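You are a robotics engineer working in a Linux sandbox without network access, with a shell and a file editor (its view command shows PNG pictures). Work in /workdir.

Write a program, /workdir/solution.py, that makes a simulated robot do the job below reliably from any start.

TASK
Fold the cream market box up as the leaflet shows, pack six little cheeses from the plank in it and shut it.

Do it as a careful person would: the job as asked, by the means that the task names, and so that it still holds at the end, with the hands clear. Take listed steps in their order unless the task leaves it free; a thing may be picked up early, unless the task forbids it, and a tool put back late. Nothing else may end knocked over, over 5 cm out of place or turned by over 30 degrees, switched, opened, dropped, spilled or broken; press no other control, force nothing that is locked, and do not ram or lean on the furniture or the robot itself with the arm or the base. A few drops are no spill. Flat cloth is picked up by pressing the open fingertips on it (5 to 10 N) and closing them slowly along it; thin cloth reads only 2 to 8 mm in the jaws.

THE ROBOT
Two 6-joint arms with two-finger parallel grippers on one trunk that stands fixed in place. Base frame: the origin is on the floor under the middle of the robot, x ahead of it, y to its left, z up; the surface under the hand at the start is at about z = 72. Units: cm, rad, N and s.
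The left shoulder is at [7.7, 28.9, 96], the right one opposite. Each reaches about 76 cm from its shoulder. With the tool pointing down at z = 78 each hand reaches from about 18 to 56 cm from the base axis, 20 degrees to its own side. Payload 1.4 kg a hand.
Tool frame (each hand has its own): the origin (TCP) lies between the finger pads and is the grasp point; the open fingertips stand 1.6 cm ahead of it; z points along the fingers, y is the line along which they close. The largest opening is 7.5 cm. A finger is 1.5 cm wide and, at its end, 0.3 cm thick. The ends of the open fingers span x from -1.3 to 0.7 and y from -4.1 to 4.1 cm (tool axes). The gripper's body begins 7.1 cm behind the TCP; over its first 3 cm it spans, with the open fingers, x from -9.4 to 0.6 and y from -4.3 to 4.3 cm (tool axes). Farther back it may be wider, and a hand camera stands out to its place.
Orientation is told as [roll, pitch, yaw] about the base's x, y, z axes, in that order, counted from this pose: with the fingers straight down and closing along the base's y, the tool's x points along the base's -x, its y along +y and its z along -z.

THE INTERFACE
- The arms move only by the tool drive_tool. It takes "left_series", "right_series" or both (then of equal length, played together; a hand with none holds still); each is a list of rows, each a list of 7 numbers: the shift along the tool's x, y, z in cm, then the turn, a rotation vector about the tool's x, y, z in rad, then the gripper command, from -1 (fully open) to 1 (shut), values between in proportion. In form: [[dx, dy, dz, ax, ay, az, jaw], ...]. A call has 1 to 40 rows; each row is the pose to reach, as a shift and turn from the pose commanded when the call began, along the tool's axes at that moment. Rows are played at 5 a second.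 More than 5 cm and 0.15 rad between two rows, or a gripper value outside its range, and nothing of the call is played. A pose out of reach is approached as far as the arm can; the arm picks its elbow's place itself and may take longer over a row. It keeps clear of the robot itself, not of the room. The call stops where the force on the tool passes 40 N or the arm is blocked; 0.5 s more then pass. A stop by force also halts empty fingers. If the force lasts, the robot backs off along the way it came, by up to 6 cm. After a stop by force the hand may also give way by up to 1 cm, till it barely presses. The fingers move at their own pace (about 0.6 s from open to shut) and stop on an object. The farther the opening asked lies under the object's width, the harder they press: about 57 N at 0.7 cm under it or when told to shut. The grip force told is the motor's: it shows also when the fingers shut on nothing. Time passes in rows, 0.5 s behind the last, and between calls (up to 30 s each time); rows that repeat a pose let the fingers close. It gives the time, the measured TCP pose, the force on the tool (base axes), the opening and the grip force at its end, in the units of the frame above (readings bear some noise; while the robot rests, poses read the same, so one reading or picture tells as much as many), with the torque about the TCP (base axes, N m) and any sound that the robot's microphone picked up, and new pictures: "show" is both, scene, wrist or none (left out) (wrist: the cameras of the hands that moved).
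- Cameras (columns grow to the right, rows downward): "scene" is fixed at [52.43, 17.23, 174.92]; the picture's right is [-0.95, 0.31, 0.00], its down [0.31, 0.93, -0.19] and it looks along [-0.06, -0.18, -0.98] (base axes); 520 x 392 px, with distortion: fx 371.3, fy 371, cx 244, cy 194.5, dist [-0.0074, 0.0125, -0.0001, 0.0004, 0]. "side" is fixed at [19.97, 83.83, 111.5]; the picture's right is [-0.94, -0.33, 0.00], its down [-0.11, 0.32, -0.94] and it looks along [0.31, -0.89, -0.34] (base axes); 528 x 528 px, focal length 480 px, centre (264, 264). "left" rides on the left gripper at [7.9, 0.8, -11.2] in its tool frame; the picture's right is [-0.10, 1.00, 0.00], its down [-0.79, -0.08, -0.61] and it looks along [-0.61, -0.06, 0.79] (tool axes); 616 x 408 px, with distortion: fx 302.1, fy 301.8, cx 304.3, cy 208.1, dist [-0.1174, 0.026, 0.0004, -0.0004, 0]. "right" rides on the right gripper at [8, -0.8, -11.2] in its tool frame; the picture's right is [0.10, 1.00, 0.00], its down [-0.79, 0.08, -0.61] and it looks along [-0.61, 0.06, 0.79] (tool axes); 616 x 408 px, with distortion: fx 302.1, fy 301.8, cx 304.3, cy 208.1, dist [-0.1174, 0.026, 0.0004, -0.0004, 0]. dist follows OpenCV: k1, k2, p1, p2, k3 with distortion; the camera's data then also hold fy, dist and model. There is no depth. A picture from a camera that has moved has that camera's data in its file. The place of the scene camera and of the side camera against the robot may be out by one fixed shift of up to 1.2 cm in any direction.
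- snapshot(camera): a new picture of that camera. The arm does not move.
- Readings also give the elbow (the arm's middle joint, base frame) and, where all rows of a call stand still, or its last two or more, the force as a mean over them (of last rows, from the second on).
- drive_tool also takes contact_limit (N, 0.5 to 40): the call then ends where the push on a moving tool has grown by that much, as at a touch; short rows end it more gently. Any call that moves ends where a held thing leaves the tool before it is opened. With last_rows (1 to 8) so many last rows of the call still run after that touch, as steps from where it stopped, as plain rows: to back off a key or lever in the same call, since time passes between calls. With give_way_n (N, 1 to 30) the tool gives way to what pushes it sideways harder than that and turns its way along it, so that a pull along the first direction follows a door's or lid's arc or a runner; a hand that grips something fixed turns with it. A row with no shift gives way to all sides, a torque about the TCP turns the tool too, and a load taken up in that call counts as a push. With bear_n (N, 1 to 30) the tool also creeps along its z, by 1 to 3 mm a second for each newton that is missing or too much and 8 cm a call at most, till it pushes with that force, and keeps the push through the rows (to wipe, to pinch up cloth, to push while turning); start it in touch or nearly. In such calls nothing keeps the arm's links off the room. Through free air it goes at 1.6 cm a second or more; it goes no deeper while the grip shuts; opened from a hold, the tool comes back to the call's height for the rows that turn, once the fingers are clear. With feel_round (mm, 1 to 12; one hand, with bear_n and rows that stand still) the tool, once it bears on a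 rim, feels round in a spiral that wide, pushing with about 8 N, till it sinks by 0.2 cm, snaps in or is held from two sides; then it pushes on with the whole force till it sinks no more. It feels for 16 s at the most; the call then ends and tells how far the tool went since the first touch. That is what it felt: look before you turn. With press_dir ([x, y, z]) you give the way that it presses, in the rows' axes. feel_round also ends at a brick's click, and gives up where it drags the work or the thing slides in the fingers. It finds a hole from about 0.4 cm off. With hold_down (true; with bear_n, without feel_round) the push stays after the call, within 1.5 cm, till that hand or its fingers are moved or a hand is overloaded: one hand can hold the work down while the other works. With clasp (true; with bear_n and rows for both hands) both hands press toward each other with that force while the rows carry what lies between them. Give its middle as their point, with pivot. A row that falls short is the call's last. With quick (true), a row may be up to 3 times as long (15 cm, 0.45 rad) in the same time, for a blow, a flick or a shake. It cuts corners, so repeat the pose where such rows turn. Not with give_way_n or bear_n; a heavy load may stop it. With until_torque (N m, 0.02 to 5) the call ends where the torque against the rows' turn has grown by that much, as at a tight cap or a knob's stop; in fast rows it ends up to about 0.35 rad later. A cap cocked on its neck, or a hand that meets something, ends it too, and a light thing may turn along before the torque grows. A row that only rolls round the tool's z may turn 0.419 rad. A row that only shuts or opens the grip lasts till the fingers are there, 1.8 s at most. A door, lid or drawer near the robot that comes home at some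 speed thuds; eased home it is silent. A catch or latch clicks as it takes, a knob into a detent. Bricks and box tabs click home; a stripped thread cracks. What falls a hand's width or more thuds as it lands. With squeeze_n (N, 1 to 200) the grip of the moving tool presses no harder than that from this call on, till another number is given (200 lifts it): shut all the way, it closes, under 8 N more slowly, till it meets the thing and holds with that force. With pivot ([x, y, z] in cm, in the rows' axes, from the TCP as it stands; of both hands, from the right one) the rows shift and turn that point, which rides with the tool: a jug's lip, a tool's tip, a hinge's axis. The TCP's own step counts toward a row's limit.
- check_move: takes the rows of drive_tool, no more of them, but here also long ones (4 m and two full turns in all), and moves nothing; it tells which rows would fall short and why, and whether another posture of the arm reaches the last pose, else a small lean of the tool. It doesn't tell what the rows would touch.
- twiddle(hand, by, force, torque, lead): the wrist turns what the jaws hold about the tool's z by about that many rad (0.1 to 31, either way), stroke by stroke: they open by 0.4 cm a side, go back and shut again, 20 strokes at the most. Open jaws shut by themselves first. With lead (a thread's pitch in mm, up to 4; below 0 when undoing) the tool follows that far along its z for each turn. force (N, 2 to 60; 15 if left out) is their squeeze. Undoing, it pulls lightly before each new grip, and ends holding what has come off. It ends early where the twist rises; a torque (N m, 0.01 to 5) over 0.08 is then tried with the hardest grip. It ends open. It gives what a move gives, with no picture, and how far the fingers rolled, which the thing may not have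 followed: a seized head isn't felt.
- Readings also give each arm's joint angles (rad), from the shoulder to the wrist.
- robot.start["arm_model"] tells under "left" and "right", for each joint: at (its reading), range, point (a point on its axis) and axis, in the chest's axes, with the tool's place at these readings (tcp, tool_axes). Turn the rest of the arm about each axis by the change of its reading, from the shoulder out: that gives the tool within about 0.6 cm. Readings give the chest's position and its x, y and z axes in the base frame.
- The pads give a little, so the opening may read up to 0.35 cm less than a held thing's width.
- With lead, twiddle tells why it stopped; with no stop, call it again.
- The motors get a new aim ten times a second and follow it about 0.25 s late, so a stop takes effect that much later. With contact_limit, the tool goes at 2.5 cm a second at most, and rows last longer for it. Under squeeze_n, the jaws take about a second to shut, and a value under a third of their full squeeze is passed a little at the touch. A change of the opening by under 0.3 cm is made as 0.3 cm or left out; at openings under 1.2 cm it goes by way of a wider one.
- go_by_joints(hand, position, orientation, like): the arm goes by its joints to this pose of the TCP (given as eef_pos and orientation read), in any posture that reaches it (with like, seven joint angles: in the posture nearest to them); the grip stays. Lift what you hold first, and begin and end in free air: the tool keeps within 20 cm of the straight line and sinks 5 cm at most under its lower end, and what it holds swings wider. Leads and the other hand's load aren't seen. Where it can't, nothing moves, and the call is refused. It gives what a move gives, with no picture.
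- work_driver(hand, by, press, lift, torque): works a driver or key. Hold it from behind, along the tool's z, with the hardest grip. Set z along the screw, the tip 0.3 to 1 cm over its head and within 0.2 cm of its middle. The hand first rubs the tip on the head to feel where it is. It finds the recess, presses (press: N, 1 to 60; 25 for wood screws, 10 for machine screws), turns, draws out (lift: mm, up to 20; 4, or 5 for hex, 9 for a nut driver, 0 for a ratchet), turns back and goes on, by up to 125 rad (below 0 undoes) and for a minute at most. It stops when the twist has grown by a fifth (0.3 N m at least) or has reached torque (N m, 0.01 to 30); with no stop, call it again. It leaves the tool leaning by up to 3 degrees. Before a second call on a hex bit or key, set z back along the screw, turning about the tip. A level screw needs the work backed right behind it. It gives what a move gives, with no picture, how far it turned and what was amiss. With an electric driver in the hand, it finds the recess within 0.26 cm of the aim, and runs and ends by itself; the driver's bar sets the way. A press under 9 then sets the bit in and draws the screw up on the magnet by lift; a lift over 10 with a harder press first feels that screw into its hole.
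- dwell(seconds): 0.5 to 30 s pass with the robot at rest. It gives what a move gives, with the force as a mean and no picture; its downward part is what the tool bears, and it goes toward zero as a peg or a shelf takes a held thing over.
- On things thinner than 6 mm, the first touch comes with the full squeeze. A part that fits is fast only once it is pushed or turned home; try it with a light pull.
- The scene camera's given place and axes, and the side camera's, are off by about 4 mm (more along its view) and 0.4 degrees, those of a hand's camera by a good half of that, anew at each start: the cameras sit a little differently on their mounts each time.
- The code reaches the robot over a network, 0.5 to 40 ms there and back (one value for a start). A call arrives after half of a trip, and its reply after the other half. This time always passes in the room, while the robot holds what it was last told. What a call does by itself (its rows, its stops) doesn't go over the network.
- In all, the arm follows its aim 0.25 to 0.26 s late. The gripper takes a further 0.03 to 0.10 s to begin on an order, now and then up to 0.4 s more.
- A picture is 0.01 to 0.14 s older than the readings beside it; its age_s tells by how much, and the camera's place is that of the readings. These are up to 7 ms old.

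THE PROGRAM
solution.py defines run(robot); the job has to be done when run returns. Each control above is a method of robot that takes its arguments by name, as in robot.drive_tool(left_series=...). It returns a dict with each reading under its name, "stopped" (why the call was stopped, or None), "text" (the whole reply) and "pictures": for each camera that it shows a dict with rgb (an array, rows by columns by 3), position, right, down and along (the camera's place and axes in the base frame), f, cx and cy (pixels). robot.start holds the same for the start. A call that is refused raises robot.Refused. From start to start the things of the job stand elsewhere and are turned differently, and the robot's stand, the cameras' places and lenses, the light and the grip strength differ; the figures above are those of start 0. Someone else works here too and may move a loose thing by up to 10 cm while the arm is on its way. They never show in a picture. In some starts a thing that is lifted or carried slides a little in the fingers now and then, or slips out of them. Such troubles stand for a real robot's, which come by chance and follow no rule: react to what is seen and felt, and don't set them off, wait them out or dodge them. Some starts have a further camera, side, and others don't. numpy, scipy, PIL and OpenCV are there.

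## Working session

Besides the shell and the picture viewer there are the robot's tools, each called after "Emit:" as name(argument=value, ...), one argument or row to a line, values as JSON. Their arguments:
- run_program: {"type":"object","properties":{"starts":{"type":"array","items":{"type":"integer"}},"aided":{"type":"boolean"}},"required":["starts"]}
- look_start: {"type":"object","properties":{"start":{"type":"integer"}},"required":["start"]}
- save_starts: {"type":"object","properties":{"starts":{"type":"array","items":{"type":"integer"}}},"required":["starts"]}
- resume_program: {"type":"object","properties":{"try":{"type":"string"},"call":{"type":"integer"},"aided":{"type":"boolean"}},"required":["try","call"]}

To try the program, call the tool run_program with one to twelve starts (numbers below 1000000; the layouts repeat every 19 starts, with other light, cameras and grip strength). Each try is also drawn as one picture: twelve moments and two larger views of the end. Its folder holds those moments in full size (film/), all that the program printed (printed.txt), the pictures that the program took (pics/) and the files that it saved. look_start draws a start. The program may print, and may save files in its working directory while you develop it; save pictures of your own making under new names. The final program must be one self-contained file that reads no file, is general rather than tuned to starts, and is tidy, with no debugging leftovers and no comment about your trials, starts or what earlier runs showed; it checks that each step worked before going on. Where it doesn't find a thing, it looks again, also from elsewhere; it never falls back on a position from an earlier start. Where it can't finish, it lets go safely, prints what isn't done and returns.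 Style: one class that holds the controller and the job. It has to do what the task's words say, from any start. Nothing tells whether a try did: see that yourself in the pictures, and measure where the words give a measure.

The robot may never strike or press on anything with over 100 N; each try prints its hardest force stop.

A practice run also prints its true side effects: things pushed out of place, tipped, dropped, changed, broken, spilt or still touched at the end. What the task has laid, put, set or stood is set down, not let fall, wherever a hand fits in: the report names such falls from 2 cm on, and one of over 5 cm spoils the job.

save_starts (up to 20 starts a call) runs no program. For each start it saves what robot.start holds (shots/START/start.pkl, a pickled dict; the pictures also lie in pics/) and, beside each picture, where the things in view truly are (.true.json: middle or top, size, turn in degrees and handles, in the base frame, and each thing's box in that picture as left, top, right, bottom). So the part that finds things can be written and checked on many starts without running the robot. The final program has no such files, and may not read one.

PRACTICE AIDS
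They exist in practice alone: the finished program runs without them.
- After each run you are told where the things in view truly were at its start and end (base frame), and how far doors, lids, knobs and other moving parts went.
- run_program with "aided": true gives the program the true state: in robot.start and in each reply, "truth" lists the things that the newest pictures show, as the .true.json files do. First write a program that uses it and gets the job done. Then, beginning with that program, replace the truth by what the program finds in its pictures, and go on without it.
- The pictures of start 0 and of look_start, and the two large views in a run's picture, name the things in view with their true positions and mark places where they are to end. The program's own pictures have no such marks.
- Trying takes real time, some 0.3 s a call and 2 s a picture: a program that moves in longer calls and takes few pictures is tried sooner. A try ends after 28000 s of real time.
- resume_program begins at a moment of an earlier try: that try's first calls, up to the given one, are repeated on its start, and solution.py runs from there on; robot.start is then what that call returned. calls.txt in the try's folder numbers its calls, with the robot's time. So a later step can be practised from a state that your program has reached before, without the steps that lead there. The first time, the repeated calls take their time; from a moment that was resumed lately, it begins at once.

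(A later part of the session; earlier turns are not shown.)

Emit:
resume_program(
  try="runs/028_start0",
  call=24,
  aided=true,
)

```text
start 0: the program ran to its end; ended at 193 s after 32 calls; force stops 0; side effects: cheese box right side is still touched; picture: runs/031_start0/film.png
truly, at the start (base frame, cm): cream market box middle [41.6, 13.0, 72.1], turned -88.0 degrees; little cheese middle [45.0, -17.7, 74.2], turned 120.0 degrees; cream market box inside top [41.8, 13.0, 72.3], turned -88.0 degrees; little cheese middle [36.8, -17.7, 74.2], turned -5.0 degrees; little cheese middle [36.8, -9.3, 74.2], turned -59.0 degrees; little cheese middle [53.2, -17.7, 74.2], turned 66.0 degrees; little cheese middle [45.0, -9.3, 74.2], turned -162.0 degrees; little cheese middle [53.2, -9.3, 74.2], turned -56.0 degrees; plank middle [45.0, -13.5, 72.5], turned -90.0 degrees; cream market box front wall middle [32.0, 12.6, 72.1], turned to -0.0 degrees (shut 90.0, open 0.0); cream market box wall top middle [29.2, 12.5, 72.1], turned to 0.0 degrees (shut 90.0, open 0.0); cream market box inner wall middle [26.5, 12.4, 72.1], turned to 0.0 degrees (shut 90.0, open 0.0); cream market box right front ear middle [32.4, 0.5, 72.1], turned to -0.0 degrees (shut 90.0, open 0.0); cream market box right side middle [42.1, 0.9, 72.1], turned to 0.0 degrees (shut 90.0, open 0.0); cream market box left front ear middle [31.4, 24.7, 72.1], turned to -0.0 degrees (shut 90.0, open 0.0); cream market box left side middle [41.2, 25.1, 72.1], turned to -0.0 degrees (shut 90.0, open 0.0)
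truly, at the end (base frame, cm): cream market box middle [46.9, 10.2, 72.5], turned -89.0 degrees; little cheese middle [45.0, -17.7, 74.2], turned 120.0 degrees; cream market box inside top [47.1, 10.2, 72.6], turned -89.0 degrees; little cheese middle [36.8, -17.7, 74.2], turned -5.0 degrees; little cheese middle [36.8, -9.3, 74.2], turned -59.0 degrees; little cheese middle [53.2, -17.7, 74.2], turned 66.0 degrees; little cheese middle [45.0, -9.3, 74.2], turned -162.0 degrees; little cheese middle [53.2, -9.3, 74.2], turned -56.0 degrees; cream market box right side middle [47.1, 0.5, 74.9], turned to 89.8 degrees (shut 90.0, open 0.0); cream market box left front ear middle [37.2, 19.5, 75.3], turned to 9.8 degrees (shut 90.0, open 0.0); cream market box right front ear middle [37.4, 0.8, 75.3], turned to 7.8 degrees (shut 90.0, open 0.0); cream market box right back ear middle [56.6, 1.0, 74.5], turned to 9.3 degrees (shut 90.0, open 0.0); cream market box wall top middle [34.5, 10.0, 72.8], turned to 1.1 degrees (shut 90.0, open 0.0); cream market box front wall middle [37.3, 10.1, 72.8], turned to -1.7 degrees (shut 90.0, open 0.0); cream market box inner wall middle [31.8, 10.0, 72.9], turned to 1.3 degrees (shut 90.0, open 0.0); cream market box left side middle [46.9, 20.1, 74.9], turned to 83.7 degrees (shut 90.0, open 0.0)
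truly, parts that move: cream market box front wall turns from 90 (shut) to 0 (open) degrees: -0 at the start, -6.2 to 1.2 on the way, -1.7 at the end; cream market box wall top turns from 90 (shut) to 0 (open) degrees: 0 at the start, 0 to 3.9 on the way, 1.1 at the end; cream market box inner wall turns from 90 (shut) to 0 (open) degrees: 0 at the start, 0 to 2.2 on the way, 1.3 at the end; cream market box right front ear turns from 90 (shut) to 0 (open) degrees: -0 at the start, -1.1 to 24.4 on the way, 7.8 at the end; cream market box right side turns from 90 (shut) to 0 (open) degrees: 0 at the start, 0 to 108.1 on the way, 89.8 at the end; cream market box left front ear turns from 90 (shut) to 0 (open) degrees: -0 at the start, -1.4 to 26.7 on the way, 9.8 at the end; cream market box left side turns from 90 (shut) to 0 (open) degrees: -0 at the start, -0 to 110.4 on the way, 83.7 at the end; cream market box left back ear turns from 90 (shut) to 0 (open) degrees: -1.1 at the start, -1.1 to 21.4 on the way, 6.3 at the end
```

```bash
cd /workdir && ./lg 300; ls runs/031*/pics/*.png
```

```text
/workdir/runs/031_start0
25 carry l(0.4 9.7 2.2) d(0.4 -0.0 0.7) F(-5.4 0.9 3.5) w0.23 B(0.4 -0.1)+1/1 LS=87 
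26  r(-11.5 -12.1 8.3) d(0.1 -0.1 0.3) F(-1.2 -0.5 0.8) B(0.0 0.0)+0/1 LS=87 RS=82 
27 45 r(-11.8 -7.9 1.7) d(-0.6 -0.5 -0.1) F(-1.7 -2.2 1.0) B(0.0 0.0)-1/1 LS=88 RFE=22 FW=-2 RS=98 
28 100 r(-10.5 -7.2 1.9) d(-2.9 -2.4 0.1) F(-7.0 -6.9 1.9) B(0.8 1.6)+2/2 LS=90 RFE=24 WT=3 RS=106 FW=-6 
29 fin r(-7.8 -7.8 1.9) d(-4.2 -1.7 0.1) F(-6.6 -2.8 3.5) B(2.2 2.4)+7/1 LS=90 RFE=19 WT=2 FW=-5 RS=108 IW=2 
31  r(-10.2 -6.1 7.4) d(-0.0 -0.4 -0.6) F(-0.0 -0.8 -1.0) B(1.0 1.5)+1/2 LS=89 RFE=9 RS=83 FW=-2 
32 carry l(1.5 9.7 2.3) d(1.5 0.0 0.8) F(1.5 -0.6 1.9) w0.23 B(1.7 0.1)+1/1 LS=88 RFE=9 RS=83 FW=-2 BW=2 
33  r(11.4 -11.9 8.4) d(-0.2 0.1 0.4) F(0.7 0.2 -1.6) B(-0.1 0.0)+0/2 LS=88 RS=83 FW=-2 BW=2 
34 45 r(11.6 -8.5 2.1) d(0.3 -1.0 0.3) F(2.5 -1.0 -0.9) B(-0.1 0.0)+1/1 LS=88 RBE=25 RS=92 
35 100 r(11.0 -7.6 2.6) d(3.4 -2.8 0.8) F(6.4 -2.3 0.7) B(-0.3 0.8)-1/1 LS=90 RBE=25 RS=99 BW=-2 
36 fin r(8.2 -8.3 3.2) d(4.6 -2.3 1.4) F(4.4 -4.3 1.6) B(-1.2 1.0)-4/0 LS=90 RBE=22 RS=98 
38  r(10.4 -6.3 8.1) d(0.2 -0.6 0.1) F(-2.4 -2.4 0.1) B(-0.4 1.2)+1/11 LS=101 RBE=20 RS=95 
39  r(-3.3 -10.1 7.5) d(0.2 0.2 -0.1) F(0.4 0.5 -0.3) w3.88 B(-0.3 -0.6)+0/0 LS=88 RS=83 RFE=8 RBE=9 
40  r(-0.0 -10.2 1.6) d(-0.0 -0.5 0.6) F(-2.2 -2.7 3.2) w0.23 B(-0.3 -0.5)+0/0 RS=88 LS=88 RFE=8 RBE=9 
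41  l(-2.8 10.0 6.7) d(0.2 -0.1 -0.0) F(0.8 0.2 -0.3) B(-0.2 -0.4)+0/0 RS=87 LS=83 RFE=8 RBE=9 
42  l(11.5 11.9 8.2) d(-0.1 -0.1 0.2) F(-3.2 -1.3 0.0) B(-0.1 0.0)+1/0 RS=87 RFE=8 RBE=9 LS=83 
43 45 l(11.6 8.3 1.6) d(0.4 0.9 -0.2) F(2.0 1.3 1.0) B(0.0 0.0)+1/0 RS=87 LBE=21 RFE=8 RBE=9 LS=97 
44 100 l(11.3 7.5 3.1) d(3.7 2.7 1.3) F(4.3 4.9 0.7) B(0.2 -0.3)+1/2 RS=89 LBE=19 RFE=8 RBE=9 LS=108 BW=-5 
45 fin l(8.1 7.8 3.8) d(4.4 1.7 2.0) F(7.5 3.7 -0.5) B(-0.9 -0.8)+5/1 RS=90 LBE=15 RFE=8 RBE=9 LS=110 BW=-4 L=3 
47  l(10.2 6.5 7.3) d(-0.0 0.8 -0.7) F(2.5 0.5 -1.5) B(-0.1 -1.1)+1/10 RS=99 LBE=18 RFE=8 RBE=9 LS=98 
48 carry r(-0.5 -10.2 1.6) d(-0.5 -0.5 0.1) F(-1.0 -0.3 0.2) w0.23 B(-1.4 -0.3)+3/0 RS=90 LBE=6 RFE=8 RBE=9 LS=85 
49  l(-11.5 12.0 7.8) d(0.1 -0.0 -0.2) F(0.5 -0.2 -0.3) B(0.2 0.1)-1/0 RS=90 RFE=8 RBE=9 LS=84 
50 45 l(-11.7 8.2 1.6) d(-0.5 0.7 -0.2) F(-0.7 3.2 3.3) B(0.2 -0.0)+0/0 RS=90 LFE=26 RFE=8 RBE=9 LS=94 
51 100 l(-9.8 6.9 1.9) d(-2.2 2.1 0.1) F(-6.3 4.9 7.2) B(1.6 -1.7)-3/1 RS=91 LFE=27 RFE=8 RBE=9 WT=4 FW=-5 LS=104 
52 fin l(-7.7 7.6 1.9) d(-4.1 1.6 0.1) F(-7.7 3.3 5.2) B(3.0 -2.4)-7/1 RS=91 LFE=24 RFE=8 RBE=9 WT=2 FW=-3 LS=100 
54  l(-10.2 6.2 7.7) d(0.0 0.5 -0.3) F(0.1 0.6 -0.8) B(1.3 -0.6)-2/2 RS=90 LFE=10 RFE=8 RBE=9 FW=-2 LS=84 
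{'front wall': -1.7, 'wall top': 1.1, 'inner wall': 1.3, 'right front ear': 7.8, 'right side': 89.8, 'left front ear': 9.8, 'left side': 83.7, 'left back ear': 6.3, 'right back ear': 9.3, 'back wall': -0.3, 'right lid wing': 0.3, 'lid': 3.1, 'left lid wing': 1.2}
runs/031_start0/pics/045_right.png
runs/031_start0/pics/054_right.png
runs/031_start0/pics/067_left.png
runs/031_start0/pics/076_left.png
runs/031_start0/pics/080_side.png
runs/031_start0/pics/081_left.png
```

```bash
cd /workdir; ls; cat p_head.py; cat p_motion.py
```

```text
cam.py
clear.py
dev.py
dry.py
kin.py
lg
lib.py
mk.sh
old
p_head.py
p_job.py
p_motion.py
pics
runs
shots
solution.py
start0
tile.py
tmp
vis.py
"""Folds the market box from its flat blank, packs six cheeses and shuts it.

Lengths are in cm and angles in degrees, joint angles in rad. The box frame has
its origin on the table under the middle of the floor, u toward the lid, v to
the left and z up. Panels are described where they lie in the flat blank.
"""
from collections import namedtuple

import cv2
import numpy as np
from scipy.spatial.transform import Rotation

HANDS = ("left", "right")
TABLE = 72.0
CARD = 0.3
OPEN = 7.5
TIP = (0.0, 0.0, 1.6)
DOWN = np.diag([-1.0, 1.0, -1.0])
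JOINTS = [0, 1, 3, 4, 5, 6]
STIFFNESS = np.array([80.0, 80.0, 80.0, 12.0, 12.0, 10.0])
FLEX = np.radians([0.0, 0.0, 0.0, 1.1, 1.0, 1.0])

# A place for a hand: its point `tip` (tool axes) at `point`, pushing with `force`.
Way = namedtuple("Way", "point turn width tip force", defaults=(None, TIP, (0, 0, 0)))
Panel = namedtuple("Panel", "parent pivot axis outline")


def mirrored(outline):
    return [(u, -v) for u, v in outline]


def whole(half):
    return half + mirrored(half)[::-1]


SIDE = [(-6.8, 9.65), (6.8, 9.65), (6.8, 14.52), (-6.8, 14.52)]
FRONT_EAR = [(-6.8, 9.95), (-12.75, 9.95), (-12.75, 13.25), (-10.8, 14.3), (-6.8, 14.3)]
BACK_EAR = [(6.8, 9.95), (12.6, 9.95), (12.6, 13.25), (10.7, 14.3), (6.8, 14.3)]
WING = [(12.7, 9.2), (24.65, 9.2), (23.25, 13.25), (17.2, 13.25), (14.9, 11.98), (13.37, 10.58)]
INNER = [(-17.45, 3.7), (-17.75, 3.8), (-17.75, 6.8), (-17.45, 6.9), (-17.45, 9.1), (-12.75, 9.35)]
PANELS = {
    "floor": Panel(None, None, None, whole([(-7.15, 9.65), (7.15, 9.65)])),
    "left side": Panel("floor", (0, 9.65), (1, 0, 0), SIDE),
    "right side": Panel("floor", (0, -9.65), (-1, 0, 0), mirrored(SIDE)),
    "left front ear": Panel("left side", (-6.8, 0), (0, 1, 0), FRONT_EAR),
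    "right front ear": Panel("right side", (-6.8, 0), (0, 1, 0), mirrored(FRONT_EAR)),
    "left back ear": Panel("left side", (6.8, 0), (0, -1, 0), BACK_EAR),
    "right back ear": Panel("right side", (6.8, 0), (0, -1, 0), mirrored(BACK_EAR)),
    "front wall": Panel("floor", (-7.15, 0), (0, 1, 0), whole([(-12.05, 9.65), (-7.15, 9.65)])),
    "wall top": Panel("front wall", (-12.05, 0), (0, 1, 0), whole([(-12.75, 9.35), (-12.05, 9.35)])),
    "inner wall": Panel("wall top", (-12.75, 0), (0, 1, 0), whole(INNER)),
    "back wall": Panel("floor", (7.15, 0), (0, -1, 0), whole([(7.15, 9.65), (12.1, 9.65)])),
    "lid": Panel("back wall", (12.1, 0), (0, -1, 0), whole([(12.1, 9.2), (25.35, 9.2)])),
    "left lid wing": Panel("lid", (0, 9.2), (1, 0, 0), WING),
    "right lid wing": Panel("lid", (0, -9.2), (-1, 0, 0), mirrored(WING)),
    "lid flap": Panel("lid", (25.35, 0), (0, -1, 0), whole([(25.35, 8.65), (29.5, 7.45)])),
}


def spin(vector):
    """Matrix of a rotation vector in rad."""
    angle = np.sqrt(np.dot(vector, vector))
    if angle < 1e-12:
        return np.eye(3)
    x, y, z = np.asarray(vector) / angle
    cross = np.array([[0, -z, y], [z, 0, -x], [-y, x, 0]])
    return np.eye(3) + np.sin(angle) * cross + (1 - np.cos(angle)) * cross @ cross


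def unspin(matrix):
    return Rotation.from_matrix(matrix).as_rotvec()


def rx(angle):
    return spin([np.radians(angle), 0, 0])


def ry(angle):
    return spin([0, np.radians(angle), 0])


def rz(angle):
    return spin([0, 0, np.radians(angle)])


def lean(azimuth, tilt, roll=0.0):
    """Tool turn: rolled about the vertical, then tilted to point toward the azimuth."""
    return rz(azimuth) @ ry(-tilt) @ rz(roll - azimuth) @ DOWN


def sweep(start, end, step=10.0):
    """Values after start up to end, at most a step apart."""
    count = max(1, int(np.ceil(abs(end - start) / step)))
    return np.linspace(start, end, count + 1)[1:]


def panel_frames(angles):
    """Turn and shift that take each panel from the flat blank to the box frame."""
    frames = {}
    for name, panel in PANELS.items():
        if panel.parent is None:
            frames[name] = (np.eye(3), np.array([0, 0, CARD / 2]))
            continue
        turn, shift = frames[panel.parent]
        fold = spin(np.radians(angles[name]) * np.array(panel.axis, float))
        pivot = np.array([*panel.pivot, 0.0])
        frames[name] = (turn @ fold, shift + turn @ (pivot - fold @ pivot))
    return frames


class Failed(Exception):
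    """A step could not be done."""


class BoxPacker:
    def __init__(self, robot):
        self.robot = robot
        self.reply = robot.start
        self.arms = {hand: self.arm_model(robot.start, hand) for hand in HANDS}
        self.offsets = {hand: np.zeros(6) for hand in HANDS}
        self.mounts = {hand: np.zeros(3) for hand in HANDS}
        self.origin = np.array([0.0, 0.0, TABLE])
        self.yaw = 0.0
        self.angles = {name: 0.0 for name in PANELS if name != "floor"}
        self.widths = {hand: OPEN for hand in HANDS}
        self.commands, self.goals = {}, {}
        for hand in HANDS:
            self.resync(hand)

    # ------------------------------------------------------------ kinematics

    @staticmethod
    def arm_model(start, hand):
        model = start["arm_model"][hand]
        chest = np.array(start["chest position"], float)
        axes = np.array(model["axis"], float)[JOINTS]
        left, _, right = np.linalg.svd(np.array(model["tool_axes"]).T)
        return {"at": np.array(model["at"])[JOINTS], "range": np.array(model["range"])[JOINTS],
                "points": np.array(model["point"])[JOINTS] + chest,
                "axes": axes / np.linalg.norm(axes, axis=1)[:, None],
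                "tcp": np.array(model["tcp"]) + chest, "turn": left @ right}

    def forward(self, hand, joints):
        """Place and turn of the TCP, and a point and the axis of each joint."""
        arm = self.arms[hand]
        turn, shift, points, axes = np.eye(3), np.zeros(3), [], []
        for point, axis, angle in zip(arm["points"], arm["axes"], joints - arm["at"]):
            points.append(turn @ point + shift)
            axes.append(turn @ axis)
            step = spin(axis * angle)
            shift = shift + turn @ (point - step @ point)
            turn = turn @ step
        return turn @ arm["tcp"] + shift, turn @ arm["turn"], np.array(points), np.array(axes)

    def inverse(self, hand, place, turn, joints):
        """Joint angles for a pose, near the given ones, and how far they fall short."""
        limits = self.arms[hand]["range"] + self.offsets[hand][:, None]
        for _ in range(40):
            at, now, points, axes = self.forward(hand, joints)
            error = np.r_[place - at, 20 * unspin(turn @ now.T)]
            if np.linalg.norm(error) < 0.05:
                break
            jacobian = np.vstack([np.cross(axes, at - points).T, 20 * axes.T])
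            step = np.linalg.solve(jacobian.T @ jacobian + np.eye(6), jacobian.T @ error)
            step *= min(1.0, 0.4 / np.abs(step).max())
            joints = np.clip(joints + step, limits[:, 0], limits[:, 1])
        return joints, np.linalg.norm(error)

    def joint_errors(self, hand, joints):
        """True joint angles less those read: fixed offsets and the sag of the wrist."""
        place, turn, points, axes = self.forward(hand, joints)
        torque = np.cross(place - 12 * turn[:, 2] - points, [0, 0, -0.0785])
        torque[3] += np.cross(points[4] - points[3], [0, 0, -0.039])
        return self.offsets[hand] + FLEX * (torque * axes).sum(1)

    def displaced(self, hand, place, turn, joints, change):
        """A pose as it is after the joints have moved by a small change."""
        before, after = self.forward(hand, joints), self.forward(hand, joints + change)
        return place + after[0] - before[0], after[1] @ before[1].T @ turn

    def joints(self, hand):
        return np.array(self.reply[hand + "_joint angles"])[JOINTS]

    def reading(self, hand):
        turn = Rotation.from_euler("xyz", self.reply[hand + "_orientation"]).as_matrix() @ DOWN
        return np.array(self.reply[hand + "_eef_pos"], float), turn

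    def pose(self, hand):
        """Where the TCP truly is, as far as known."""
        joints = self.joints(hand)
        return self.displaced(hand, *self.reading(hand), joints, self.joint_errors(hand, joints))

    def to_world(self, point):
        return self.origin + rz(self.yaw) @ np.asarray(point, float)

    def to_box(self, point):
        return rz(self.yaw).T @ (np.asarray(point, float) - self.origin)

    def where(self, hand, tip=TIP):
        """A point of the tool in the box frame."""
        place, turn = self.pose(hand)
        return self.to_box(place + turn @ np.array(tip, float))

    # ---------------------------------------------------------------- motion

    def resync(self, hand):
        self.commands[hand] = self.reading(hand)
        self.goals[hand] = (*self.pose(hand), np.zeros(3))

    def fixed(self, point, turn, width=None):
        """A way given in the base frame."""
        return Way(self.to_box(point), rz(self.yaw).T @ turn, width)

    def plan(self, hand, ways, step, swing):
        """Rows through the ways: the true pose meant, its command and the opening."""
        place, turn, force = self.goals[hand]
        width, joints, rows = self.widths[hand], self.joints(hand), []
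        for way in ways:
            tip = np.array(way.tip, float)
            first, last = place + turn @ tip, self.to_world(way.point)
            twist = unspin(turn.T @ rz(self.yaw) @ way.turn)
            push = rz(self.yaw) @ np.array(way.force, float)
            width = width if way.width is None else way.width
            count = int(np.ceil(max(1, np.linalg.norm(last - first) / step, np.linalg.norm(twist) / swing,
                                    np.linalg.norm(push - force) / 2.5)))
            for part in np.arange(1, count + 1) / count:
                now, point = turn @ spin(twist * part), first + (last - first) * part
                goal = (point - now @ tip, now, force + (push - force) * part)
                joints, _ = self.inverse(hand, goal[0], now, joints)
                _, _, points, axes = self.forward(hand, joints)
                change = np.cross(axes, point - points) @ goal[2] / 100 * (1 / STIFFNESS + FLEX)
                change -= self.joint_errors(hand, joints)
                rows.append((goal, self.displaced(hand, goal[0], now, joints, change), width))
            place, turn, force = goal
        return rows

    def series(self, hand, rows):
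        place, turn = self.commands[hand]
        return [[*map(float, turn.T @ (p - place)), *map(float, unspin(turn.T @ t)),
                 float(np.clip(1 - 2 * width / OPEN, -1, 1))] for _, (p, t), width in rows]

    def move(self, left=None, right=None, step=3.0, swing=0.11, **options):
        """Takes the hands through their ways together. Tells whether they went all the way."""
        plans = {hand: self.plan(hand, ways, step, swing)
                 for hand, ways in zip(HANDS, (left, right)) if ways}
        length = max(map(len, plans.values()))
        for first in range(0, length, 40):
            parts = {hand: (rows + rows[-1:] * (length - len(rows)))[first:first + 40]
                     for hand, rows in plans.items()}
            self.call("drive_tool", **{hand + "_series": self.series(hand, rows)
                                       for hand, rows in parts.items()}, **options)
            for hand, rows in parts.items():
                self.goals[hand], self.commands[hand], self.widths[hand] = rows[-1]
            if self.reply["stopped"] or "out of reach" in self.reply["text"]:
                for hand in parts:
                    self.resync(hand)
                return False
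        return True

    def call(self, control, **arguments):
        self.reply = getattr(self.robot, control)(**arguments)

    def on_panel(self, name, spot, heading, side, angles=None, width=None, back=0.0):
        """The way that has the fingers flat on both faces of a panel.

        The fingertips are at the spot, or so far back from it, and point toward the heading, both
        as in the flat blank. The camera is to the left (side 1) or right (-1) of the heading.
        """
        turn, shift = panel_frames({**self.angles, **(angles or {})})[name]
        along, camera = rz(heading)[:, 0], side * rz(heading)[:, 1]
        point = turn @ (np.array([*spot, 0.0]) - back * along) + shift
        return Way(point, turn @ np.column_stack([camera, np.cross(along, camera), along]), width)
```

```bash
cd /workdir; cat p_job.py; cat dev.py; cat mk.sh; cat dry.py; cat lib.py; cat lg; cat clear.py
```

```text
    # ------------------------------------------------------------------- job

    def pin_and_lift(self):
        thumb = (-0.6, -3.75, 1.6)
        pin, start = lean(-90, 15, -90), rz(12) @ rx(15) @ DOWN
        self.move([Way((0, 10.6, 8), pin, 0)], [Way((0, -15.8, 8), start, OPEN, thumb)])
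        self.move([Way((0, 10.6, 1.2), pin), Way((0, 10.6, 0.5), pin, force=(0, 0, -3)),
                   Way((0, 10.6, 0.5), pin, force=(0, -3, -13))],
                  [Way((0, -15.5, 1.5), start, tip=thumb)], step=1.5)
        self.move(right=[Way((0, -15.5, -0.9), start, tip=thumb), Way((0, -13.2, -0.7), start, tip=thumb),
                         Way((0, -14.5, 0), start, tip=thumb, force=(0, 7.5, -3))], step=0.7)

        def arc(angle, turn, push, radius=24.2):
            along = rx(-angle)[:, 1]
            return Way((0, 9.65, 0) - radius * along, turn @ DOWN, tip=thumb, force=push * along)

        self.move(right=[arc(7, rz(12) @ rx(15), 7.5), arc(11, rz(12) @ rx(15) @ ry(-30), 6.5),
                         arc(13, rz(-10) @ rx(35) @ ry(-30), 5.5), arc(13, rx(55) @ ry(-25), 3),
                         arc(10, rx(55) @ ry(-25), 0, 21.0)], step=1.2)

    def side_grip(self, hand, angle, width=None, back=0.0, lift=0.0, u=0.0):
        sign = 1 if hand == "left" else -1
        name = hand + " side"
        way = self.on_panel(name, (u, sign * 11.05), -sign * 60, -sign, {name: angle}, width, back)
        return way._replace(point=way.point + (0, 0, lift))

    @staticmethod
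    def tipped(way, pivot, turn):
        """A way that rides with the box as this is turned about a point."""
        return way._replace(point=pivot + turn @ (way.point - np.array(pivot, float)), turn=turn @ way.turn)

    def act(self, hand, ways, **options):
        return self.move(**{hand: ways}, **options)

    def crease_side(self, hand, start):
        self.act(hand, [self.side_grip(hand, a, lift=-0.7) for a in sweep(start, 142)], step=1, tag='over')
        self.wait(12)
        self.act(hand, [self.side_grip(hand, a, lift=-0.3) for a in sweep(142, 88)], step=1)
        self.angles[hand + " side"] = 86

    def push_ear(self, hand, end, final=143):
        sign = 1 if hand == "left" else -1
        hinge = np.array([6.8 * end, sign * 9.8, 0])

        def at(angle, height=1.8, gap=0.0):
            sin, cos = np.sin(np.radians(angle)), np.cos(np.radians(angle))
            along, behind = np.array([end * cos, -sign * sin, 0]), np.array([end * sin, sign * cos, 0])
            point = hinge + 4.8 * along + (0.15 + 1.55 * sin + 0.3 * max(cos, 0) + gap) * behind
            lateral = sign * (hinge[1] - point[1])
            width = np.interp(angle, (20, 70, 100, 125), (0, 7, 7, lateral + 0.2)) if angle < 125 else lateral + 0.2
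            turn = rx(-sign * np.interp(angle, (15, 70), (26, 0))) @ ry(-25 if end > 0 else -14) @ DOWN
            return Way(point + (0, 0, height), turn, width, (0, -sign * width / 2, 1.6))

        self.act(hand, [at(0, 8, 1.8)])
        self.act(hand, [at(0, gap=1.8)] + [at(a) for a in sweep(0, 45, 15)], step=1.2, tag='45')
        self.act(hand, [at(a) for a in sweep(45, 100, 10)], step=1.2, tag='100')
        self.act(hand, [at(a) for a in sweep(100, final, 8)], step=1.2, tag='fin', show='wrist')
        self.wait(10)
        self.act(hand, [at(a) for a in sweep(final, 80, 12)] + [at(75, 8, 0.5)], step=1.5)

    def carry(self, x, y, yaw, **grips):
        self.origin, self.yaw = np.array([x, y, TABLE]), yaw
        self.move(**{hand: [way] for hand, way in grips.items()}, step=1, tag='carry')
        self.truth()

# ---------------------------------------------------------------- development only
import pickle, glob, copy, os
np.set_printoptions(precision=2,suppress=True,linewidth=200)
LOG=open('log.txt','w')
def log(*a): print(*a,file=LOG,flush=True)
def f1(v): return '('+' '.join('%.1f'%x for x in v)+')'
def short(k): return ''.join(x[0] for x in k.split()).upper()
class Halt(Exception): pass
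KNOWN={0:dict(left=[0.07,-0.64,1.02,-0.59,-0.67,-1.93],right=[-0.16,2.25,-3.37,4.19,2.87,-2.42])}
class Dev(BoxPacker):
    strict=True
    def __init__(s,robot,resume=None,known=None):
        s.n=0; s.states={}; s.true={}; s.tag=''; s.tips={h:TIP for h in HANDS}; s.shots=[]; s.tbox=None; s.seen={}
        s.mock='mock' in robot.start
        if resume:
            run,call=resume; s.robot=robot
            s.states={k:v for k,v in pickle.load(open(glob.glob('/workdir/runs/%03d_*/state.pkl'%run)[0],'rb')).items() if k<=call}
            s.__dict__.update(copy.deepcopy(s.states[call])); s.n=call; s.mock='mock' in robot.start
            s.reply=robot.setpose(s.reply) if s.mock else robot.start
        else:
            super().__init__(robot)
            if known is not None:
                for h in HANDS: s.offsets[h]=np.radians(KNOWN[known][h]); s.resync(h)
        s.note()
    def save(s):
        d={k:v for k,v in s.__dict__.items() if k not in('robot','states','reply','shots')}
        d['reply']={k:v for k,v in s.reply.items() if k not in('pictures','text','arm_model','truth')}
        s.states[s.n]=copy.deepcopy(d)
    def finish(s):
        pickle.dump(s.states,open('state.pkl','wb')); pickle.dump(s.shots,open('shots.pkl','wb'))
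    def note(s,reply=None):
        t=(reply or s.reply).get('truth'); s.seen={}; s.cheeses_true=[]
        for x in (t['things'] if isinstance(t,dict) else t) if t else []:
            if x['name']=='cream market box': s.tbox=x
            if x['name']=='little cheese': s.cheeses_true.append(x)
            if 'now' in x: s.seen[x['name'][17:]]=x['now']
        s.true.update(s.seen)
    def truth(s):
        if s.mock and s.n: return
        s.origin=np.array([*s.tbox['centre'][:2],TABLE]); s.yaw=s.tbox['yaw']+90
        s.angles.update(s.seen)
    def call(s,control,**a):
        super().call(control,**a); s.n+=1; s.note()
    def snap(s,*cams):
        for c in cams:
            r=s.robot.snapshot(camera=c); s.n+=1; s.note(r); s.keep(r); s.save()
    def keep(s,r=None):
        s.shots.append(dict(n=s.n,pictures=(r or s.reply)['pictures'],reply={k:v for k,v in s.reply.items() if k not in('pictures','text')},true=dict(s.true),seen=dict(s.seen),box=s.tbox,angles=dict(s.angles),origin=s.origin.copy(),yaw=s.yaw))
    def status(s):
        if not s.tbox or s.mock: return ''
        return ' B%s%+.0f/%d '%(f1(s.to_box(s.tbox['centre'])[:2]),s.tbox['yaw']+90-s.yaw,s.tbox['tilt'])+' '.join('%s=%.0f'%(short(k),v) for k,v in s.seen.items() if abs(v)>1.4)
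    def wait(s,t):
        s.call('dwell',seconds=t); s.save()
    def move(s,left=None,right=None,tag='',**k):
        ok=super().move(left,right,**k); t=''
        for h,w in zip(HANDS,(left,right)):
            if not w: continue
            p=s.where(h,w[-1].tip); t+=' %s%s d%s F%s'%(h[0],f1(p),f1(p-w[-1].point),f1(rz(-s.yaw)@s.reply[h+'_force']))
            g=s.reply[h+'_grip_width']
            if abs(g-s.widths[h])>.12: t+=' w%.2f'%g
        extra=[l for l in s.reply['text'].split('\n') if not l.startswith(('time','left_','right_','chest','truth','stop')) and 'joints allow' not in l and 'picture' not in l]
        log('%d %s'%(s.n,tag)+t+s.status(),s.reply['stopped'] or '',*extra)
        if s.reply.get('pictures'): s.keep()
        s.save()
        if not ok and s.strict and not s.reply['stopped'] and not s.mock: raise Halt
        return ok
#!/bin/bash
# usage: ./mk.sh 'Dev args' <<< body using c
cd /workdir
(cat p_head.py p_motion.py; cat p_vision.py 2>/dev/null; cat p_job.py dev.py; echo "def body(c):"; sed 's/^/    /'; cat <<E
def run(robot):
    c=Dev(robot,$1)
    try: body(c)
    except Halt: log('HALT')
    finally: c.finish()
E
) > solution.py
"""dry run of solution.py on ideal arms: catches crashes and rows out of reach"""
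import sys,pickle,json,runpy,os,numpy as np
sys.path.insert(0,'/workdir')
from kin import *
n=int(sys.argv[1]) if len(sys.argv)>1 else 0
exec(open('/workdir/clear.py').read())
class K:
    def forward(s,h,q): return ARM[h].fk(q,True)
class Robot:
    class Refused(Exception): pass
    def __init__(s):
        s.start=pickle.load(open(f'/workdir/shots/{n}/start.pkl','rb')); s.start['truth']=json.load(open(f'/workdir/shots/{n}/pics/000_scene.true.json'))['things']
        s.start['mock']=1; s.d=dict(s.start); s.k=0; s.sync(); s.d['truth']=None
    def sync(s):
        s.P={h:(np.array(s.d[h+'_eef_pos']),rpy(*s.d[h+'_orientation'])) for h in ARM}; s.q={h:np.array(s.d[h+'_joint angles'])[[0,1,3,4,5,6]] for h in ARM}
    def drive_tool(s,**k):
        s.k+=1; s.d=dict(s.d); tr={h:[(s.q[h],s.d[h+'_grip_width'])] for h in ARM}
        for h in ARM:
            rows=k.get(h+'_series')
            if not rows: continue
            assert len(rows)<=40; p0,Q=s.P[h]; bad=0; prev=np.zeros(7); near=99
            for i,r in enumerate(rows):
                r=np.array(r)
                if np.linalg.norm(r[:3]-prev[:3])>5 or (Rot.from_rotvec(prev[3:6]).inv()*Rot.from_rotvec(r[3:6])).magnitude()>.15: print('call',s.k,h,'row',i,'too long')
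                prev=r; p,R=p0+Q@r[:3],Q@Rot.from_rotvec(r[3:6]).as_matrix(); s.q[h],e=ARM[h].ik(p,R,s.q[h])
                tr[h].append((s.q[h],(1-r[6])*3.75))
                if e>bad: bad=e; at=(i,p.round(1),s.q[h].round(2))
            if bad>.1: print('call',s.k,h,'short by %.1f'%bad,*at)
            s.P[h]=(p,R); s.d[h+'_eef_pos']=list(p); s.d[h+'_orientation']=list(Rot.from_matrix(R@R0).as_euler('xyz')); s.d[h+'_grip_width']=max(.23,(1-rows[-1][6])*3.75)
            s.d[h+'_joint angles']=list(np.insert(s.q[h],2,0))
        N=max(map(len,tr.values())); W={}
        for i in range(1,N):
            S={h:spheres(K(),h,*tr[h][min(i,len(tr[h])-1)]) for h in ARM}
            for h in ARM:
                if len(tr[h])>1:
                    g,a=body_gap(*S[h]); W[h]=min(W.get(h,(99,)),(round(g,1),NAMES[a],i))
                    q=tr[h][i][0]; m=np.degrees(np.minimum(q-ARM[h].rng[:,0],ARM[h].rng[:,1]-q)); m[2]-=12; W[h+' joint']=min(W.get(h+' joint',(99,)),(round(m.min()/3,1),'j%d'%m.argmin(),i))
                    X,kk=S[h]; z=X[:,2]-72-np.array([-9,1,2.5,1.5,3.5,4,4,4])[kk]; W[h+' table']=min(W.get(h+' table',(99,)),(round(z.min()+2,1),NAMES[kk[z.argmin()]],i))
            g,a,b=arm_gap(*S['left'],*S['right']); W['arms']=min(W.get('arms',(99,)),(round(g-1,1),NAMES[a]+'-'+NAMES[b],i))
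        t=' '.join('%s %.1f %s @%d;'%(h,*w) for h,w in W.items() if w[0]<3)
        if t: print('call',s.k,t)
        s.d['pictures']={}; s.d['text']=''; return s.d
    def setpose(s,reply):
        s.d.update(reply); s.sync(); return s.d
    def dwell(s,**k): s.k+=1; return s.d
    def snapshot(s,camera): s.k+=1; return {'pictures':{},'text':''}
os.makedirs('/workdir/tmp/dry',exist_ok=True); os.chdir('/workdir/tmp/dry')
import warnings; warnings.simplefilter('ignore')
runpy.run_path('/workdir/solution.py')['run'](Robot()); print('dry ok')
import os,pickle,types
_d=os.getcwd(); os.chdir('/workdir/tmp')
exec(''.join(open('/workdir/'+f).read() for f in('p_head.py','p_motion.py','p_vision.py','p_job.py') if os.path.exists('/workdir/'+f)))
os.chdir(_d); np.set_printoptions(precision=2,suppress=True,linewidth=200)
def make(n=0):
    r=types.SimpleNamespace(start=pickle.load(open(f'/workdir/shots/{n}/start.pkl','rb'))); return BoxPacker(r)
def margin(c,h,ways,full=False):
    """smallest joint margin in degrees (negative: out of reach)"""
    arm=c.arms[h]; rng=arm['range'].copy(); wide=rng+np.array([-.7,.7]); wide[2,0]=.03; arm['range']=wide; worst=(999,)
    for w in ways:
        R=rz(c.yaw)@w.turn; p=c.to_world(w.point)-R@np.array(w.tip)
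        s=arm['points'][0]; q=np.array([.5,.9,1.1,1.3,1.57,0]); best=None
        for q0 in(-.6,0,.6):
            q[0]=q0; qq,e=c.inverse(h,p,R,q.copy()); m=np.degrees(np.minimum(qq-rng[:,0],rng[:,1]-qq)); m[2]=np.degrees(rng[2,1]-qq[2]) if qq[2]>.1 else -1
            v=(m.min() if e<.1 else -90,int(m.argmin()),qq)
            if best is None or v[0]>best[0]: best=v
            if v[0]>0: break
        if best[0]<worst[0]: worst=best
    arm['range']=rng
    return worst if full else '%4.0f:%d'%worst[:2]
#!/bin/bash
d=$(ls -d /workdir/runs/* | tail -1); echo $d; cut -c1-${1:-230} $d/log.txt; tail -n 5 $d/printed.txt 2>/dev/null
# sphere model of the robot's self-collision guard (planning aid only)
NAMES='tip flank rail cam cyl motor wrist fore'.split()
def spheres(c,h,q,w=7.5,mo=3.):
    p,R,P,A=c.forward(h,q); s=1 if h=='left' else -1
    T=[((0,w/2,.5),0),((0,-w/2,.5),0),((-7.5,3.5,-8),1),((-7.5,-3.5,-8),1),((-3,0,-4),0),((-1,4,-9),2),((-1,-4,-9),2),((8.5,.8*s,-11.7),3),((4,.4*s,-13.5),3),((-4.5,0,-12),4),((-4.5,0,-17),4)]
    X=[p+R@np.array(t) for t,_ in T]+[P[4],P[4]-mo*A[4],P[3]]+[P[3]+(P[2]-P[3])*f for f in(.2,.4,.6,.8)]
    return np.array(X),np.array([k for _,k in T]+[5,5,6,7,7,7,7])
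def body_gap(X,k):
    r=np.array([0,0,-1,0,.1,1.7,3.1,2.8])
    dx=np.maximum(X[:,0]-20.8,0); dz=np.maximum(np.maximum(80.5-X[:,2],X[:,2]-90.3),0)
    d=np.where((dx>0)|(dz>0),np.hypot(dx,dz),X[:,0]-20.8)-r[k]
    return d.min(),k[d.argmin()]
RAD=np.array([1.8,1.9,1,1.3,2.6,3.7,5,4.3])
def arm_gap(X,k,Y,l,par=None):
    par=RAD if par is None else par
    d=np.linalg.norm(X[:,None]-Y[None],axis=2)-par[k][:,None]-par[l][None]; i,j=np.unravel_index(d.argmin(),d.shape)
    return d[i,j],k[i],l[j]
```

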